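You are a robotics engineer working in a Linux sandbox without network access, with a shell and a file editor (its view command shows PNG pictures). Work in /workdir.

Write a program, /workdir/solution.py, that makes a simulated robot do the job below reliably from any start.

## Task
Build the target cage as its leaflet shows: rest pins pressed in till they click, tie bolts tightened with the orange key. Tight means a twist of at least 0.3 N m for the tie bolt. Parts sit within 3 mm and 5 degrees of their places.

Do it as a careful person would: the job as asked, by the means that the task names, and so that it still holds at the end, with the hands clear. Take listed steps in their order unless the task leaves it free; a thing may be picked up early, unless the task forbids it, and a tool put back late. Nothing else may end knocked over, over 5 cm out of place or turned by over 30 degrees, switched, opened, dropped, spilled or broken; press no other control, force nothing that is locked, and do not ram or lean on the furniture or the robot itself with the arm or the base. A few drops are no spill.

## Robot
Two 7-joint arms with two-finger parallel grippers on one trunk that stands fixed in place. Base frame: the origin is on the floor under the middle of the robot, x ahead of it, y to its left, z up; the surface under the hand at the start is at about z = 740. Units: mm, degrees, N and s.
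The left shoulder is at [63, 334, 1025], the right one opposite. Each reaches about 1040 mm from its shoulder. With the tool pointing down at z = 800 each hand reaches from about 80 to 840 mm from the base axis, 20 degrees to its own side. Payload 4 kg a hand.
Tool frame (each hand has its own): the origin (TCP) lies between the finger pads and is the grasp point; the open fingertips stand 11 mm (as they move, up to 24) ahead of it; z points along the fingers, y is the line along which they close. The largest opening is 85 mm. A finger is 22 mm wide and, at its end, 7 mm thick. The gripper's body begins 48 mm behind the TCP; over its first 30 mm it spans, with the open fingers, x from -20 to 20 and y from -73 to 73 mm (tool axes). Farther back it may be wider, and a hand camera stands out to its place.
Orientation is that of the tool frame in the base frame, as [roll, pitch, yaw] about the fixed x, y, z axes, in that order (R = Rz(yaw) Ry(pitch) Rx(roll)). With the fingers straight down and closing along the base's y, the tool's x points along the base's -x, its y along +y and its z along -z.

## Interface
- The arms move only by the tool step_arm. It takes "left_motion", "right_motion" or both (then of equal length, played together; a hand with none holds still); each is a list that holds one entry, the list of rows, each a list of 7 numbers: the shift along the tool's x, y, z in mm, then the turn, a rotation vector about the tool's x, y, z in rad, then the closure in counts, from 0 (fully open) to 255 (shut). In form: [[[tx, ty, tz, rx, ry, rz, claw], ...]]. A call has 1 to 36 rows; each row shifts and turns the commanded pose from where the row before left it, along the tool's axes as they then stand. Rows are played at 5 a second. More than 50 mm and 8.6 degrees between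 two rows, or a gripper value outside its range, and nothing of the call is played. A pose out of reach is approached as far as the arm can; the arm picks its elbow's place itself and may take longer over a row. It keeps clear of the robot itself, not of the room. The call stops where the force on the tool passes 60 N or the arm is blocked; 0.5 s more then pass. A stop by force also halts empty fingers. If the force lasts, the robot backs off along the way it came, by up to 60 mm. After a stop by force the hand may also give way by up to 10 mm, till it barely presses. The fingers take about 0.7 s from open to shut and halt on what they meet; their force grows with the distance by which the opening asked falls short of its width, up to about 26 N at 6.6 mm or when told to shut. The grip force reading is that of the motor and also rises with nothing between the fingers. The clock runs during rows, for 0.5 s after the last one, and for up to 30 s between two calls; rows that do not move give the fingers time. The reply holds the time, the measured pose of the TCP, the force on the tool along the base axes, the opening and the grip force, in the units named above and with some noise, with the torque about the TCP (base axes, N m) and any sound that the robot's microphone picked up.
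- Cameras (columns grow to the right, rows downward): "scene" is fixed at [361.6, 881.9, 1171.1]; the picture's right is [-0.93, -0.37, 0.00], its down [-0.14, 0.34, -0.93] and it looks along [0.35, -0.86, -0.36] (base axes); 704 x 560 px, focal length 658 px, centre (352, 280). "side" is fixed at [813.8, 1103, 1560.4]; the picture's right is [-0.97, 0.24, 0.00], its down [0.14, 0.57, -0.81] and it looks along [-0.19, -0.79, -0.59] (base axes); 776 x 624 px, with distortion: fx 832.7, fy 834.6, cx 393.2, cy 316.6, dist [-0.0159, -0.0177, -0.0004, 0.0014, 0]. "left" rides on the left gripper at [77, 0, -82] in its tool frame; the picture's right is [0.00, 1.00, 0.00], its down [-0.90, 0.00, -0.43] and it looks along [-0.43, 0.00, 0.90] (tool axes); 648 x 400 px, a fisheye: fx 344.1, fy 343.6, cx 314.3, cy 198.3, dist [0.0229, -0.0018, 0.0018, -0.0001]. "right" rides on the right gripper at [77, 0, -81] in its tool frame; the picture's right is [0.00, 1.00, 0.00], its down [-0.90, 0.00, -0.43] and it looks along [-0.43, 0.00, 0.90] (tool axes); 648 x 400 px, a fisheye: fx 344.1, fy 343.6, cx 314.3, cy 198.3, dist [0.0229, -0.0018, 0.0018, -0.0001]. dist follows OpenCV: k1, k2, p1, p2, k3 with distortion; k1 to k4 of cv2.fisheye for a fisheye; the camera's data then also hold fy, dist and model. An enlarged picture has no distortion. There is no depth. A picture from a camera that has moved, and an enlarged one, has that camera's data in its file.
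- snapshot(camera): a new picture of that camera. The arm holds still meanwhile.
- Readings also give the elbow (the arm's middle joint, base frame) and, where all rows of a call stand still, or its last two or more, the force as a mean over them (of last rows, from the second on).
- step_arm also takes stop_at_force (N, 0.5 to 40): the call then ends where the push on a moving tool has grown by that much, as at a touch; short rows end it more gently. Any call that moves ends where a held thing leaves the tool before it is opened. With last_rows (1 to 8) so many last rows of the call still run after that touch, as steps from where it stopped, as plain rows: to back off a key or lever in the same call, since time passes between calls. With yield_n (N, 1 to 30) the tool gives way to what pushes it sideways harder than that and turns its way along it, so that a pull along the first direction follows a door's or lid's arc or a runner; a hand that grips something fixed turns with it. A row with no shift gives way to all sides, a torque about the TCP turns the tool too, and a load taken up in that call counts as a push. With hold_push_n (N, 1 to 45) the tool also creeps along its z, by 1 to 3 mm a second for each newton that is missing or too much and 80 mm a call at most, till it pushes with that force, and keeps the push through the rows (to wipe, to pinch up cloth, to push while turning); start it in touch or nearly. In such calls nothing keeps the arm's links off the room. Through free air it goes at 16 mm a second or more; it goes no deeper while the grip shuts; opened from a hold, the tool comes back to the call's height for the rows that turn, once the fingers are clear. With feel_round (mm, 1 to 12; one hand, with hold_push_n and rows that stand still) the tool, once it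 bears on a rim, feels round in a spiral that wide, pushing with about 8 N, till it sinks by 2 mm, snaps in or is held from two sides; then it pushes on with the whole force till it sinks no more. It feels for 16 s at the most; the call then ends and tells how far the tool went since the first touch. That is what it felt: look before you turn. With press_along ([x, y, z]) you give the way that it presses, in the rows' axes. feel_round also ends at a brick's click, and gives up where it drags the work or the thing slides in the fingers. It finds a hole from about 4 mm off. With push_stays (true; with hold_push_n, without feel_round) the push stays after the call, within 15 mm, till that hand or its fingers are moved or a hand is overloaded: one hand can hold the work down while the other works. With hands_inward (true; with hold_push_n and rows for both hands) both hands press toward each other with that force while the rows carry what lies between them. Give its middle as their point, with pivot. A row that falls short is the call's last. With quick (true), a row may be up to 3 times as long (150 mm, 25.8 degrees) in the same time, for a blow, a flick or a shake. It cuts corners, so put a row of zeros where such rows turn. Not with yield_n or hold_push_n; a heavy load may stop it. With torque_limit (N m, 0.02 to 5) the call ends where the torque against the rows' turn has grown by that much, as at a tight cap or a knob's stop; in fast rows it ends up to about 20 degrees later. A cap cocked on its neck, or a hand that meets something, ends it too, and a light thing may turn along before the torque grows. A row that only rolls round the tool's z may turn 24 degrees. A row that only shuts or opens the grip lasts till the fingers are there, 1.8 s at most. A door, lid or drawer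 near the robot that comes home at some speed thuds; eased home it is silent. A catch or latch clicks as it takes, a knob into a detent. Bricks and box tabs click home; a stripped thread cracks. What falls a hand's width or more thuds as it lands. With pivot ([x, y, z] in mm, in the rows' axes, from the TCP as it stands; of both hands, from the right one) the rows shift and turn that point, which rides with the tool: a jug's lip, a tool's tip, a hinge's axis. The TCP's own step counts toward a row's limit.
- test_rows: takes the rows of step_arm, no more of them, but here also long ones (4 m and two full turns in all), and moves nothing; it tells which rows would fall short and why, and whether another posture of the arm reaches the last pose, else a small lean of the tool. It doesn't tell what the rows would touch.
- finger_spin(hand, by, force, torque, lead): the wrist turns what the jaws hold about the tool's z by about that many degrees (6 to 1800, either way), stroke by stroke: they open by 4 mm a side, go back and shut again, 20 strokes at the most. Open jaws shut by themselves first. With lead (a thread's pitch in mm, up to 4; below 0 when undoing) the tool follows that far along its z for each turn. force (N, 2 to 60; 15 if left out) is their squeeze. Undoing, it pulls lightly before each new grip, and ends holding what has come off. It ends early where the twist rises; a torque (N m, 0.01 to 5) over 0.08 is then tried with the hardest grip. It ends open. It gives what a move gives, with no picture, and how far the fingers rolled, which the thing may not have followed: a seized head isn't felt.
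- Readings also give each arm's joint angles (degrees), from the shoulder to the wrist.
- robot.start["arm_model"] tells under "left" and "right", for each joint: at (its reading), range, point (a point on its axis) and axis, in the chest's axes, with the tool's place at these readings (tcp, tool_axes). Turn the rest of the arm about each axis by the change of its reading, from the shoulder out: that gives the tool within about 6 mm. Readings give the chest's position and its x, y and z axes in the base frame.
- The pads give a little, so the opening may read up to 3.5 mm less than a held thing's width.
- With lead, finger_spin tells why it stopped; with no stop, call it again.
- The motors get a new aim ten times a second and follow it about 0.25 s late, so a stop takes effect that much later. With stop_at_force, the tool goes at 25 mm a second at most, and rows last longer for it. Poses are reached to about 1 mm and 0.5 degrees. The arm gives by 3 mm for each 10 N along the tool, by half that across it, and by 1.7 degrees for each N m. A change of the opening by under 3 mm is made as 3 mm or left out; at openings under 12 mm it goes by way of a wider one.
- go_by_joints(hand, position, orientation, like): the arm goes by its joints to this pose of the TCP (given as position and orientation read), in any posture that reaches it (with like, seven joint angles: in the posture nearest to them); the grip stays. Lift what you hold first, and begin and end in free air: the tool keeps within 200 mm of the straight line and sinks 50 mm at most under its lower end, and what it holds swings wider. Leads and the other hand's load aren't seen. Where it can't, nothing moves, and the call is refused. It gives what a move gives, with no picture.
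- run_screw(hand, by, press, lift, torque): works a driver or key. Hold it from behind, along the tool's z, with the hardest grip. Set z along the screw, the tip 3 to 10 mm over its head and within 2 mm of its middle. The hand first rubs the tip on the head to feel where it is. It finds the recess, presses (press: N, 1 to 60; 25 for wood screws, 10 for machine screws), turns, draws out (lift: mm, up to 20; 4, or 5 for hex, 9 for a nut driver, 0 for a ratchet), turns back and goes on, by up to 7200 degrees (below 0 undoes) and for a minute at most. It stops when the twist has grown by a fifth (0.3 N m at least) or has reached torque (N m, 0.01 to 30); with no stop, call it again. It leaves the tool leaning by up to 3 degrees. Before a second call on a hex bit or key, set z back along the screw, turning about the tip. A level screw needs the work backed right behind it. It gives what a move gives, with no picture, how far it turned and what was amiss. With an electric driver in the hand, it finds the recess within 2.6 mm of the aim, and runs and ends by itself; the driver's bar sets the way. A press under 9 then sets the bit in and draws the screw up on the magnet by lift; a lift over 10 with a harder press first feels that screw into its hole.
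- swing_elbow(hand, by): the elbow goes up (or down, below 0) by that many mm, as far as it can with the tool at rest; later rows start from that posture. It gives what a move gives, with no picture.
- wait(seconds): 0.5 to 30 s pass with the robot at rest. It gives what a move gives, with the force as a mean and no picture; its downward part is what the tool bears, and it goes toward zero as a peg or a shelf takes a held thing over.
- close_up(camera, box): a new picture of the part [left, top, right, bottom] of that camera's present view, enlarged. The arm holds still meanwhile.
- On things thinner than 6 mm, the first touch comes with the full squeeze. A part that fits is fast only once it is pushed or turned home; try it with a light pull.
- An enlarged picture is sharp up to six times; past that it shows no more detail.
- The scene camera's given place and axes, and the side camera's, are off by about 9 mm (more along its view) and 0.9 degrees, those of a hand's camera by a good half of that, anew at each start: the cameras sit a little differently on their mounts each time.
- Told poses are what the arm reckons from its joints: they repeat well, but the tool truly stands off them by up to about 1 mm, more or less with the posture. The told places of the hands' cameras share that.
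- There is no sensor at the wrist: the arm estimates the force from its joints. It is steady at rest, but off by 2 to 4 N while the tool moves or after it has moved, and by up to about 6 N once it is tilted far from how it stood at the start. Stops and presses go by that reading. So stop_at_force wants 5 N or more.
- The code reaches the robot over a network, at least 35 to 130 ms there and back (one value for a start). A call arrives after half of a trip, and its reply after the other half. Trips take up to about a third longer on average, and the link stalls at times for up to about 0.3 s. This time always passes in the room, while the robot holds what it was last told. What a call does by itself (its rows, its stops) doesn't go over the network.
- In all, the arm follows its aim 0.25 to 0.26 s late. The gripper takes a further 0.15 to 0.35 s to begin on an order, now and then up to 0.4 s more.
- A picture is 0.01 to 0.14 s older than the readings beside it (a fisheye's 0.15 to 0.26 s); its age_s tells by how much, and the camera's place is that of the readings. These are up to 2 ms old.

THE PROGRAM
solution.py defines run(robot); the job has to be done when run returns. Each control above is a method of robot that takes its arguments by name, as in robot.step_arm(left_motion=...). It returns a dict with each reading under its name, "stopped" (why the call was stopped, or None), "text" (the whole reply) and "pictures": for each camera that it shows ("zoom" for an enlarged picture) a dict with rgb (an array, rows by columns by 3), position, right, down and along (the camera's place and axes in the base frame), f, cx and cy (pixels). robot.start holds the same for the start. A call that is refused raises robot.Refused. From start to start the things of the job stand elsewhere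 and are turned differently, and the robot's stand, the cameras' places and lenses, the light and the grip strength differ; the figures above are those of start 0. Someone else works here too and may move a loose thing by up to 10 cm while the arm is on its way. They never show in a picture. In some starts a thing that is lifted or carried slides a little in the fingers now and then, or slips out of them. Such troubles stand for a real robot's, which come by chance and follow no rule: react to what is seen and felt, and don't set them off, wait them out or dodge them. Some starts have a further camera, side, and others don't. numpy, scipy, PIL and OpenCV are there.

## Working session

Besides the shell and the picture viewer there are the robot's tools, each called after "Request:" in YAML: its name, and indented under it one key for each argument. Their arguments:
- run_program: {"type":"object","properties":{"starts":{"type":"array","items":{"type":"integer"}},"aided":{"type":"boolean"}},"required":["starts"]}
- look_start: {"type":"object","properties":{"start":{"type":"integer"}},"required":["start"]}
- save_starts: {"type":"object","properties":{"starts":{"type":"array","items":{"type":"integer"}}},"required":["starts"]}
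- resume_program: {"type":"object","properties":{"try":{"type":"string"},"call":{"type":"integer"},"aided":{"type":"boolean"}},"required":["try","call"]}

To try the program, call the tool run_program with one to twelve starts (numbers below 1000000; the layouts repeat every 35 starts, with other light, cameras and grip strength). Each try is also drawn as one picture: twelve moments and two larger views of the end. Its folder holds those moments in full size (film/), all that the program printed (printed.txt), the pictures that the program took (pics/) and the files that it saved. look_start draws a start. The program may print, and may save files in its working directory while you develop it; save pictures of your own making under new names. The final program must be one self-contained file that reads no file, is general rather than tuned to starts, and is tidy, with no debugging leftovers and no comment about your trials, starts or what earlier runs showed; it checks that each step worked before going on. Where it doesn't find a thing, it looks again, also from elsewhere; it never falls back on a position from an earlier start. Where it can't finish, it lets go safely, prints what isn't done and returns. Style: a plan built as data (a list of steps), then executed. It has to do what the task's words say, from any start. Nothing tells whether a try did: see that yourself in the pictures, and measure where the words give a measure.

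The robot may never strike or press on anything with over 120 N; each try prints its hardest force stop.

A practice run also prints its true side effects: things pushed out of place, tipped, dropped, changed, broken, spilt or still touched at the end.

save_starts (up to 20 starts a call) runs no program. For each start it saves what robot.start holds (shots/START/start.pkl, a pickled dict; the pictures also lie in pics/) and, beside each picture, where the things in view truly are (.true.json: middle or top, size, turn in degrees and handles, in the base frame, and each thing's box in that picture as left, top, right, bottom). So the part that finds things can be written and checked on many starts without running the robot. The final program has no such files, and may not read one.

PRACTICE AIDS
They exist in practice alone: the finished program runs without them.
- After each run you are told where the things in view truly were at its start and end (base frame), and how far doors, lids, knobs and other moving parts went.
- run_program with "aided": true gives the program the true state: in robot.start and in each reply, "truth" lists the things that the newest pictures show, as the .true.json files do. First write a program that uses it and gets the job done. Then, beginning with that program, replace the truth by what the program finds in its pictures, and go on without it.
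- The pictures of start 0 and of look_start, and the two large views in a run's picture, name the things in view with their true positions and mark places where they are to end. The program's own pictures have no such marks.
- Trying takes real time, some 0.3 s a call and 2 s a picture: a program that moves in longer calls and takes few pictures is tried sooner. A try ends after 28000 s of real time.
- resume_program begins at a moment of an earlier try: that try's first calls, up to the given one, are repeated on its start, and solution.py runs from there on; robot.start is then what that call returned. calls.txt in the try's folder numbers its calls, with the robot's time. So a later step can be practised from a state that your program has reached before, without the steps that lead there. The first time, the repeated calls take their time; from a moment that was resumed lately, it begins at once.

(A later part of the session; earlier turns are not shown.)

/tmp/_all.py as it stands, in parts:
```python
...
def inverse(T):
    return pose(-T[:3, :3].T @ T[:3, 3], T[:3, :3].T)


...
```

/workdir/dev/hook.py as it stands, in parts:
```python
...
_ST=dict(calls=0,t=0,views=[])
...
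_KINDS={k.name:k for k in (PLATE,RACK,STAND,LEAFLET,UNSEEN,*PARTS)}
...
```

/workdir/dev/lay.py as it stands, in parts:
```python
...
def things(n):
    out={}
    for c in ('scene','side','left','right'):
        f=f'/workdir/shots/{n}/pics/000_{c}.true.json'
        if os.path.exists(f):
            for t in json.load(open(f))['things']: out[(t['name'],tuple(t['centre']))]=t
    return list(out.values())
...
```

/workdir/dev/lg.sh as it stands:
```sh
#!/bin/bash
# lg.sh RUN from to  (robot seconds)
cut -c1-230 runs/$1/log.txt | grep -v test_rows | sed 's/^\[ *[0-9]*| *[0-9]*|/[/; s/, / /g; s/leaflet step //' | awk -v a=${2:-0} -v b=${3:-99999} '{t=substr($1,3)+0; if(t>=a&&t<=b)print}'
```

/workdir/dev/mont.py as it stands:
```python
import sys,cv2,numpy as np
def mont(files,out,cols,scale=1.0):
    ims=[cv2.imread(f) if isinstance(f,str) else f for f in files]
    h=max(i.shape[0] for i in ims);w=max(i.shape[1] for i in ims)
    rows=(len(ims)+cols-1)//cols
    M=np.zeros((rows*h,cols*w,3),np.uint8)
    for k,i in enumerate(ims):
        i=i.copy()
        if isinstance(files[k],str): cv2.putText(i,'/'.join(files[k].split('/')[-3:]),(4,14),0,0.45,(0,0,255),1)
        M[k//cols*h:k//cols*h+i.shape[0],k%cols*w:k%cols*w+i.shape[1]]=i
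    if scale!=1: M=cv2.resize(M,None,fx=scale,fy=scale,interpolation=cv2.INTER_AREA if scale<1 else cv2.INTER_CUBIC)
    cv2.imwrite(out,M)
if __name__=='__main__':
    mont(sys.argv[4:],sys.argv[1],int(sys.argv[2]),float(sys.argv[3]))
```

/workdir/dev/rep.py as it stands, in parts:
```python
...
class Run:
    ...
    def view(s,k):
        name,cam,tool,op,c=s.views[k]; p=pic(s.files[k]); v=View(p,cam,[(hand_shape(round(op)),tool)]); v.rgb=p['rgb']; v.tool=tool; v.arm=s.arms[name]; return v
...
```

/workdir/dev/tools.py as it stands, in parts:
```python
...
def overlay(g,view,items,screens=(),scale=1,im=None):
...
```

```bash
cd /workdir; ls shots | tr '\n' ' '; echo; ls dev runs | tr '\n' ' '; cat dev/lay.py dev/tools.py; cd dev; python3 -c "
import lay
for t in lay.things(24): print(t)
" | cut -c1-260
```

```text
0 1 10 11 12 13 14 15 16 17 18 19 2 20 21 22 23 24 25 26 27 28 29 3 30 31 32 33 34 4 5 6 7 8 9 
dev: C7.pkl b.sh ba0.py base_old.py e1.py e2.py e3.py e4.py e5.py e6.py e7.py e8.py e9.py ed.py grip.py hook.py lay.py lg.sh lib0.py lib1.py meas.py meas2.py meas3.py meas4.py meas5.py meas6.py mock.py mock0.py mont.py p.py pm.py rep.py src_old t1.py t10.py t11.py t12.py t13.py t14.py t15.py t16.py t17.py t18.py t19.py t2.py t20.py t21.py t22.py t23.py t24.py t25.py t26.py t3.py t4.py t5.py t6.py t7.py t8.py t9.py tools.py  runs: 003_start0 004_start0 005_start0 005_start7 005_start8 006_start7 007_start7 008_start7 009_start7 010_start7 011_start42 011_start7 012_start42 013_start42 014_start0 014_start10 014_start12 014_start13 014_start17 014_start2 014_start24 014_start26 014_start28 014_start33 014_start34 014_start5 015_start24 016_start24 017_start1 018_start0 018_start1 018_start24 018_start3 019_start1 019_start24 019_start3 019_start42 from tools import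 *
load(globals(),'c')
import json
def things(n):
    out={}
    for c in ('scene','side','left','right'):
        f=f'/workdir/shots/{n}/pics/000_{c}.true.json'
        if os.path.exists(f):
            for t in json.load(open(f))['things']: out[(t['name'],tuple(t['centre']))]=t
    return list(out.values())
if __name__=='__main__':
    ims=[]
    for n in range(35):
        im=np.full((300,330,3),255,np.uint8); sc=0.28
        px=lambda p:(int(165-p[1]*sc-(30 if n in(12,34) else -15)),int(290-p[0]*sc))
        for t in things(n):
            c=np.array(t['centre']); s=t['size']
            if 'post' in t['name']:
                cv2.circle(im,px(c),4,(0,0,0) if t['tilt']<5 and c[2]<772 else (0,0,255) if t['tilt']>80 else (255,0,0),-1)
            elif 'bolt' in t['name']: cv2.circle(im,px(c),3,(0,160,0),-1)
            else:
                P=carry(upright(c,t['yaw']),np.c_[rectangle(s[0]/2,s[1]/2),np.zeros(4)])
                cv2.polylines(im,[np.array([px(p) for p in P])],True,(100,100,100),1)
        for y in (334,-334): cv2.circle(im,px((63,y)),4,(255,0,255),-1); cv2.circle(im,px((63,y)),int(690*sc),(255,200,255),1)
        cv2.putText(im,str(n),(5,20),0,.7,(0,0,255),2); cv2.rectangle(im,(0,0),(329,299),(0,0,0),1); ims.append(im)
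    mont(ims,'/workdir/v/a.png',7,0.8)
import glob,pickle,sys,os
import numpy as np, cv2
sys.path.insert(0,'/workdir/dev')
from mont import mont
np.set_printoptions(precision=2,suppress=True,linewidth=170)
def load(g,upto='z'):
    src=''.join(open(f).read() for f in sorted(glob.glob('/workdir/src/*.py')) if os.path.basename(f)[0]<=upto)
    open('/tmp/_all.py','w').write(src)
    exec(compile(src,'/tmp/_all.py','exec'),g)
    g.update(overlay=lambda *a,**k:overlay(g,*a,**k),groups=lambda *a,**k:groups(g,*a,**k))
def pk(f): return pickle.load(open(f,'rb'))
def overlay(g,view,items,screens=(),scale=1,im=None):
    if im is None:
        im=np.ascontiguousarray(view.rgb[...,::-1].astype(np.uint8))
        if scale!=1: im=cv2.resize(im,None,fx=scale,fy=scale,interpolation=cv2.INTER_CUBIC)
    for shape,T in items:
        idx=g['visible_edges'](shape,T,view,[*screens,*view.screens])
        if len(idx)<1: continue
        m=g['match_edges'](shape,T,view,idx,.6); e,_=g['misfit'](shape,T,m)
        uv=(view.project(g['carry'](T,shape.point[idx]))+.5)*scale-.5
        for p,ok in zip(uv,m.found&(abs(e)<max(.3,1.2*m.pixel))):
            cv2.circle(im,(int(p[0]*16),int(p[1]*16)),18,(0,255,0) if ok else (0,0,255),-1,cv2.LINE_AA,4)
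    return im
def groups(g,shape,T,view,reach=.8,screens=()):
    idx=g['visible_edges'](shape,T,view,screens); m=g['match_edges'](shape,T,view,idx,reach); e,_=g['misfit'](shape,T,m)
    out={}
    for k in np.unique(shape.group[idx]):
        s=(shape.group[idx]==k)&m.found
        if s.sum()>3: out[int(k)]=(round(float(-np.median(e[s])),2),int(s.sum()))
    return out
{'name': 'cage base plate', 'centre': [711.0, 55.0, 747.0], 'size': [200.0, 110.0, 14.0], 'yaw': -89.0, 'tilt': 0, 'foot_top_z': [740.0, 754.0], 'box': [344, 259, 478, 324]}
{'name': 'hexagon post', 'centre': [622.0, 187.0, 770.0], 'size': [25.0, 22.0, 59.0], 'yaw': -6.0, 'tilt': 0, 'foot_top_z': [740.0, 799.0], 'box': [493, 235, 524, 268]}
{'name': 'hexagon post', 'centre': [690.0, 188.0, 770.0], 'size': [25.0, 22.0, 59.0], 'yaw': -179.0, 'tilt': 0, 'foot_top_z': [740.0, 799.0], 'box': [482, 271, 511, 305]}
{'name': 'hexagon post', 'centre': [529.0, 335.0, 770.0], 'size': [25.0, 22.0, 59.0], 'yaw': 134.0, 'tilt': 0, 'foot_top_z': [740.0, 799.0], 'box': [585, 180, 614, 207]}
{'name': 'hexagon post', 'centre': [846.0, 358.0, 770.0], 'size': [25.0, 22.0, 59.0], 'yaw': 135.0, 'tilt': 0, 'foot_top_z': [740.0, 799.0], 'box': [531, 325, 559, 358]}
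{'name': 'hexagon post', 'centre': [842.0, 258.0, 751.0], 'size': [25.0, 22.0, 59.0], 'yaw': -72.0, 'tilt': 90, 'foot_top_z': [735.0, 767.0], 'box': [492, 327, 508, 354]}
{'name': 'hexagon post', 'centre': [817.0, -28.0, 770.0], 'size': [25.0, 22.0, 59.0], 'yaw': 16.0, 'tilt': 0, 'foot_top_z': [740.0, 799.0], 'box': [344, 336, 362, 368]}
{'name': 'hexagon post', 'centre': [756.0, 180.0, 756.0], 'size': [25.0, 22.0, 59.0], 'yaw': -1.0, 'tilt': 77, 'foot_top_z': [738.0, 773.0], 'box': [464, 303, 494, 323]}
{'name': 'hexagon post', 'centre': [684.0, 352.0, 751.0], 'size': [25.0, 22.0, 59.0], 'yaw': -37.0, 'tilt': 90, 'foot_top_z': [735.0, 767.0], 'box': [559, 257, 581, 284]}
{'name': 'long cage bar', 'centre': [511.0, 44.0, 748.0], 'size': [186.0, 24.0, 16.0], 'yaw': -91.0, 'tilt': 0, 'foot_top_z': [740.0, 756.0], 'box': [349, 156, 493, 184]}
{'name': 'short cage bar', 'centre': [626.0, 2.0, 748.0], 'size': [98.0, 24.0, 16.0], 'yaw': -90.0, 'tilt': 0, 'foot_top_z': [740.0, 756.0], 'box': [346, 237, 420, 259]}
{'name': 'long cage bar', 'centre': [569.0, 23.0, 748.0], 'size': [186.0, 24.0, 16.0], 'yaw': -81.0, 'tilt': 0, 'foot_top_z': [740.0, 756.0], 'box': [331, 191, 471, 232]}
{'name': 'short cage bar', 'centre': [504.0, 205.0, 748.0], 'size': [98.0, 24.0, 16.0], 'yaw': 2.0, 'tilt': 0, 'foot_top_z': [740.0, 756.0], 'box': [514, 131, 550, 204]}
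{'name': 'tie bolt', 'centre': [651.0, -121.0, 814.0], 'size': [21.0, 21.0, 141.0], 'yaw': -87.0, 'tilt': 0, 'foot_top_z': [744.0, 885.0], 'box': [277, 271, 297, 342]}
{'name': 'tie bolt', 'centre': [655.0, -185.0, 814.0], 'size': [21.0, 21.0, 141.0], 'yaw': -87.0, 'tilt': 0, 'foot_top_z': [744.0, 885.0], 'box': [218, 271, 251, 342]}
{'name': 'tie bolt', 'centre': [711.0, -117.0, 814.0], 'size': [21.0, 21.0, 141.0], 'yaw': -87.0, 'tilt': 0, 'foot_top_z': [744.0, 885.0], 'box': [282, 302, 302, 373]}
```

```bash
cd /workdir; dev/lg.sh 019_start3 120 460 | grep -v "holder\|grip" | cut -c1-190 | head -90
```

```text
[t130|c95|v24] seat left [0.5 -0.0 -0.2] [0.0 -0.08 -0.07] plate [693.8 62.0 754.3] -85.0 0.06 off [0.3 -1.4 1.6] [0.4 0.3]
[t130|c95|v24] STEP 2: rest pin 1 of 3
[t136|c99|v25] take rest pin left 15.0 0.84 90 [-1.49 -0.72 0.08 -0.11 -0.06 13.89]
[t146|c106|v26] load rest pin 0.86 74 [-0.02 0.88 -0.11 -0.15 -0.21 -0.04]
[t152|c110|v27]   ! step_arm snap None
[t152|c110|v27] lower (0 0) 10.0 5.21 0.21 [0.06 -1.08] [-0.7 -0.3 11.2] snap
[t156|c115|v29] inspect rest pin 0.99 108 [0.67 -0.39 0.03 0.21 0.25 -0.62] | err [16.5 0.6 18.5] -85.0 0
[t156|c115|v29] STEP 2: rest pin 2 of 3
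[t160|c119|v30] take rest pin left 15.0 0.8 84 [-1.5 -0.78 0.08 -0.05 -0.13 -14.26]
[t160|c119|v30] STEP 2: rest pin 2 of 3
[t163|c123|v31] take rest pin left 15.0 0.8 85 [0.1 -0.08 0.09 -0.37 -0.15 13.93]
[t174|c130|v32] load rest pin 0.14 24 [0.0 0.0 0.01 0.0 0.01 0.0]
[t188|c136|v33] lower (0 0) 10.0 4.95 -2.75 [3.51 -1.04] [-2.5 3.3 28.0] 
[t191|c141|v35] inspect rest pin 0.65 74 [1.08 -0.35 -0.05 0.34 -0.12 -0.66]
[t191|c141|v35] STEP 2: rest pin 2 of 3
[t194|c145|v36] take rest pin left 15.0 0.68 76 [-0.07 -0.29 0.01 0.48 0.26 0.01]
[t201|c149|v36]   ! step_arm snap None
[t204|c154|v38] inspect rest pin 0.9 95 [1.54 -0.37 -0.05 1.09 -0.32 -0.19]
[t204|c154|v38] STEP 2: rest pin 3 of 3
[t209|c158|v39] take rest pin left 20.0 0.71 52 [-1.05 -0.76 0.08 -0.33 -0.24 -6.78]
[t220|c165|v40] load rest pin 0.16 26 [-0.04 0.18 -0.05 -0.04 -0.07 -0.01]
[t232|c170|v41]   ! step_arm snap None
[t232|c170|v41] lower (0 0) 10.0 4.89 -0.61 [2.01 0.16] [-4.1 4.5 21.1] snap
[t236|c175|v43] inspect rest pin 0.82 54 [1.42 -0.0 0.05 0.91 -1.16 0.06]
[t236|c175|v43] STEP 3: post 1 of 4
[t240|c179|v44] take post left 15.0 0.96 169 [-1.39 -0.01 0.31 0.19 -0.21 1.25] | err [0.4 -0.2 -0.1] 128.0 0
[t250|c186|v45] load post 0.41 62 [0.44 0.37 0.35 0.02 0.01 0.01] | err [1.5 -0.4 1.1] 155.0 0
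[t258|c189|v46] lower (0 0) 7.0 0.6 0.6 [-0.47 0.31] [0.1 1.6 5.1] 
[t262|c194|v48] inspect post 0.96 169 [-0.3 -0.24 0.44 0.28 -0.24 -0.09] | err [0.4 -0.5 1.0] 155.0 0
[t262|c194|v48] STEP 3: post 2 of 4
[t265|c198|v49] take post left 25.0 0.92 94 [-0.85 -0.85 -0.02 0.35 -0.02 -2.4] | err [0.7 -0.6 0.7] -88.0 0
[t275|c205|v50] load post 0.91 92 [-0.62 0.75 -0.38 0.24 -0.13 0.12] | err [1.1 -0.4 1.8] -85.0 0
[t280|c209|v51] lower (0 0) 7.0 1.53 1.53 [-1.3 -0.74] [-4.4 0.8 9.4] 
[t284|c214|v53] inspect post 0.91 91 [-0.6 0.19 0.67 -0.14 -1.16 0.35] | err [1.0 -0.4 1.2] -84.0 0
[t284|c214|v53] STEP 3: post 3 of 4
[t288|c218|v54] take post left 10.0 0.98 198 [-1.04 -0.72 0.17 0.2 -0.11 -5.43] | err [0.8 -0.9 -0.1] 34.0 0
[t298|c225|v55] load post 0.3 46 [-0.13 0.09 -0.11 0.07 0.18 0.02] | err [1.2 0.0 0.6] 35.0 0
[t306|c228|v56] lower (0 0) 7.0 0.23 0.23 [-0.09 0.1] [-0.1 1.3 5.6] 
[t310|c233|v58] inspect post 0.98 198 [-0.03 0.42 0.27 0.23 -0.2 0.07] | err [0.5 -0.9 0.9] 36.0 0
[t310|c233|v58] STEP 3: post 4 of 4
[t314|c237|v59] take post left 15.0 0.96 167 [-1.04 0.23 0.29 0.16 -0.2 -4.38] | err [-0.3 -0.1 -0.4] -131.0 0
[t317|c239|v59] TROUBLE something is in the way of the fingers at the post
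[t328|c255|v63] review 4 False {}
[t328|c255|v63] STEP 3: post 4 of 4
[t332|c259|v64] take post left 15.0 0.97 179 [0.85 -0.92 0.31 0.23 0.03 -0.28] | err [0.5 -1.1 -0.1] -131.0 0
[t343|c266|v65] load post 0.37 55 [-0.32 0.11 -0.27 0.07 0.1 0.01] | err [2.1 -0.4 0.8] 155.0 0
[t351|c269|v66] lower (0 0) 7.0 0.63 0.63 [-0.29 -0.28] [-0.5 0.8 3.0] 
[t355|c274|v68] inspect post 0.99 177 [-0.81 -0.08 0.76 0.24 -0.2 -0.01] | err [0.1 -0.2 1.3] 156.0 0
[t355|c274|v68] STEP 4: long bar 1 of 2
[t363|c307|v69] take long bar left -15.0 0.83 256 [-1.14 1.4 0.67 0.13 -0.07 0.02] | err [0.4 1.5 -0.1] -89.0 0
[t375|c314|v70] load long bar 0.19 57 [0.02 -0.04 -0.14 0.0 -0.38 0.01] | err [0.0 -1.3 -0.1] 95.0 0
[t383|c317|v71] lower (0 0) 7.0 6.46 6.46 [-0.05 -0.69] [2.1 1.1 -0.2] 
[t386|c319|v71] lower (1.2 0) 7.0 6.66 6.66 [-0.13 0.02] [1.5 0.0 -0.1] 
[t390|c321|v71] lower (-1.2 0) 7.0 -0.14 -0.14 [-0.77 -0.19] [0.8 -1.2 3.2] 
[t393|c326|v73] inspect long bar 0.91 266 [0.78 0.07 0.18 0.13 0.68 -0.26] | err [1.4 -0.7 0.5] 95.0 0
[t393|c326|v73] STEP 4: long bar 2 of 2
[t416|c417|v74] take long bar right 10.0 0.98 311 [-0.9 -0.15 0.53 0.18 -0.04 -0.13] | err [0.8 -0.2 0.3] -87.0 0
[t425|c424|v75] load long bar 0.97 221 [-0.81 0.26 -0.34 0.03 -0.26 -0.04] | err [1.0 -0.8 0.1] -105.0 0
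[t425|c424|v75] TROUBLE the long bar can't be brought to its place as it sits in the fingers
[t449|c446|v79] review 4 False {}
[t449|c446|v79] STEP 4: long bar 2 of 2
[t454|c450|v80] take long bar right 25.0 0.99 271 [-0.32 -1.14 0.63 0.0 0.02 -0.03] | err [1.0 -0.4 0.1] -105.0 0
```

```bash
cd /workdir/dev; cat > t27.py <<'E'
from rep import *
import sys
r=Run(sys.argv[1]); ks=[int(k) for k in sys.argv[2].split(',')]
fits={(n,k):(name,T) for n,k,name,T in _ST['fits'] if k!='holder'}
ims=[]
for k in ks:
    v=r.view(k)
    name,T=next(f for (n,_),f in fits.items() if n==k)
    im=overlay(v,[(_KINDS[name].shape,T)])
    cv2.putText(im,str(k),(5,25),0,.8,(255,0,255),2); ims.append(im)
    print(k,name,v.size,v.focal,(inverse(v.tool)@T)[:3,3],v.arm.name)
mont(ims,'/workdir/v/a.png',int(sys.argv[3]),float(sys.argv[4]))
E
python3 t27.py 019_start3 32,45,50,55,65,70 3 0.8
```

```text
Traceback (most recent call last):
  File "/workdir/dev/t27.py", line 4, in <module>
    fits={(n,k):(name,T) for n,k,name,T in _ST['fits'] if k!='holder'}
                                           ^^^
NameError: name '_ST' is not defined
```

View /workdir/v/a.png

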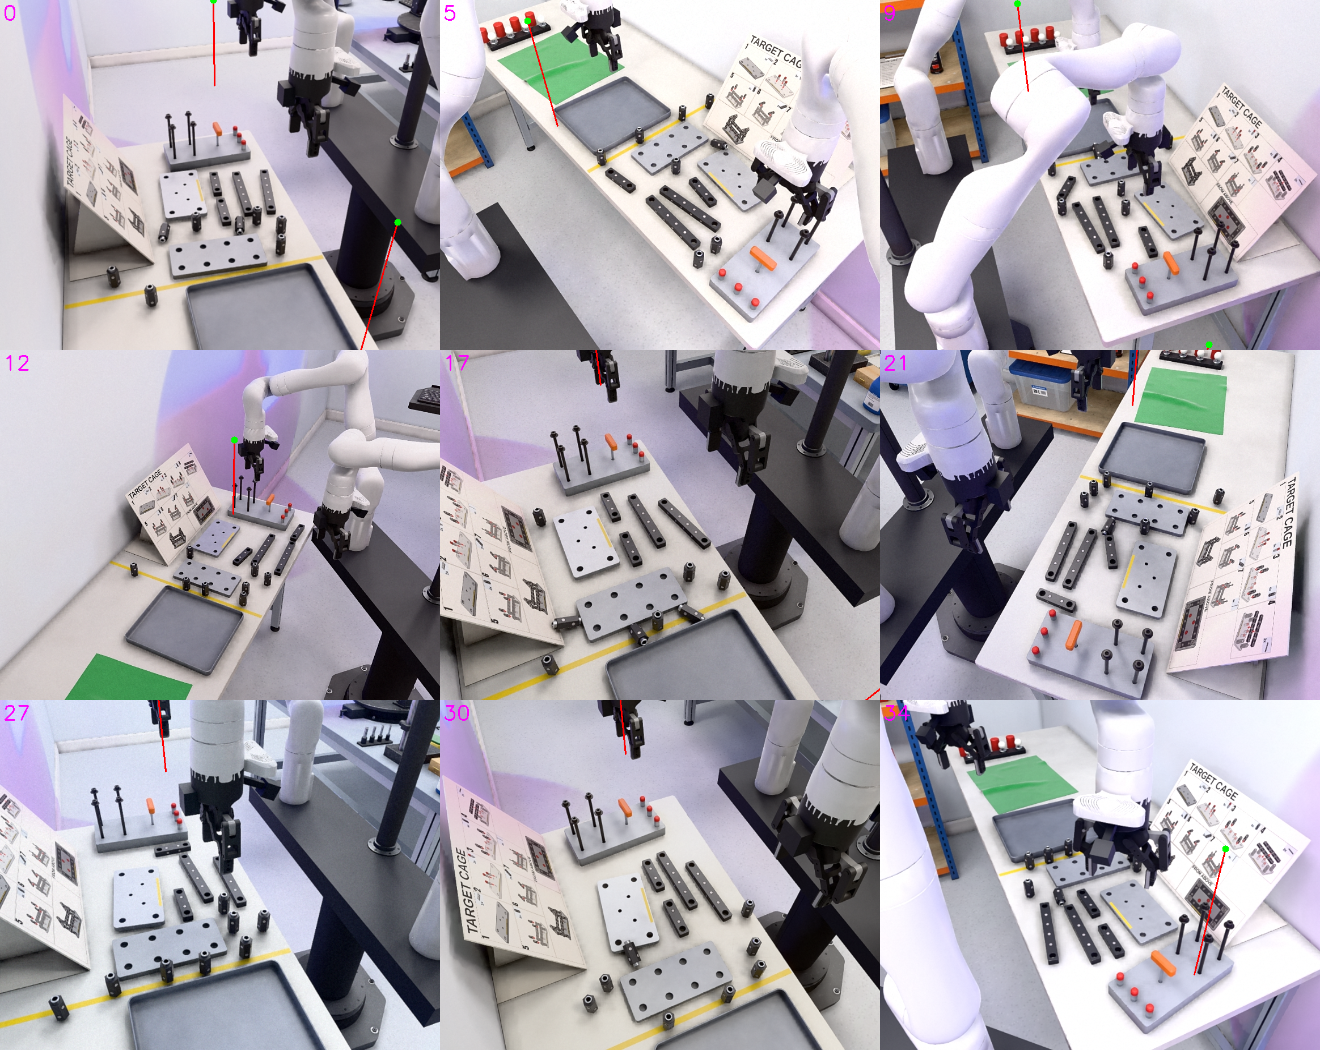

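```bash
cd /workdir/dev; sed -i 's/^import sys/import sys\nfrom rep import _ST,_KINDS/' t27.py; python3 t27.py 019_start3 32,45,50,55,65,70 3 0.7
```

```text
32 rest pin [648 648] [1440.3 1440.3] [3.63 0.14 4.49] left
45 post [648 648] [1061. 1061.] [-1.96  0.17 23.16] left
50 post [648 648] [1261.2 1261.2] [-4.24  1.32 21.79] left
55 post [648 648] [1022.8 1022.8] [-0.57  0.19 22.76] left
65 post [648 648] [1145.7 1145.7] [-2.14  0.22 22.59] left
70 long bar [648 648] [422.3 422.3] [ 2.8  -0.2  19.97] left
```

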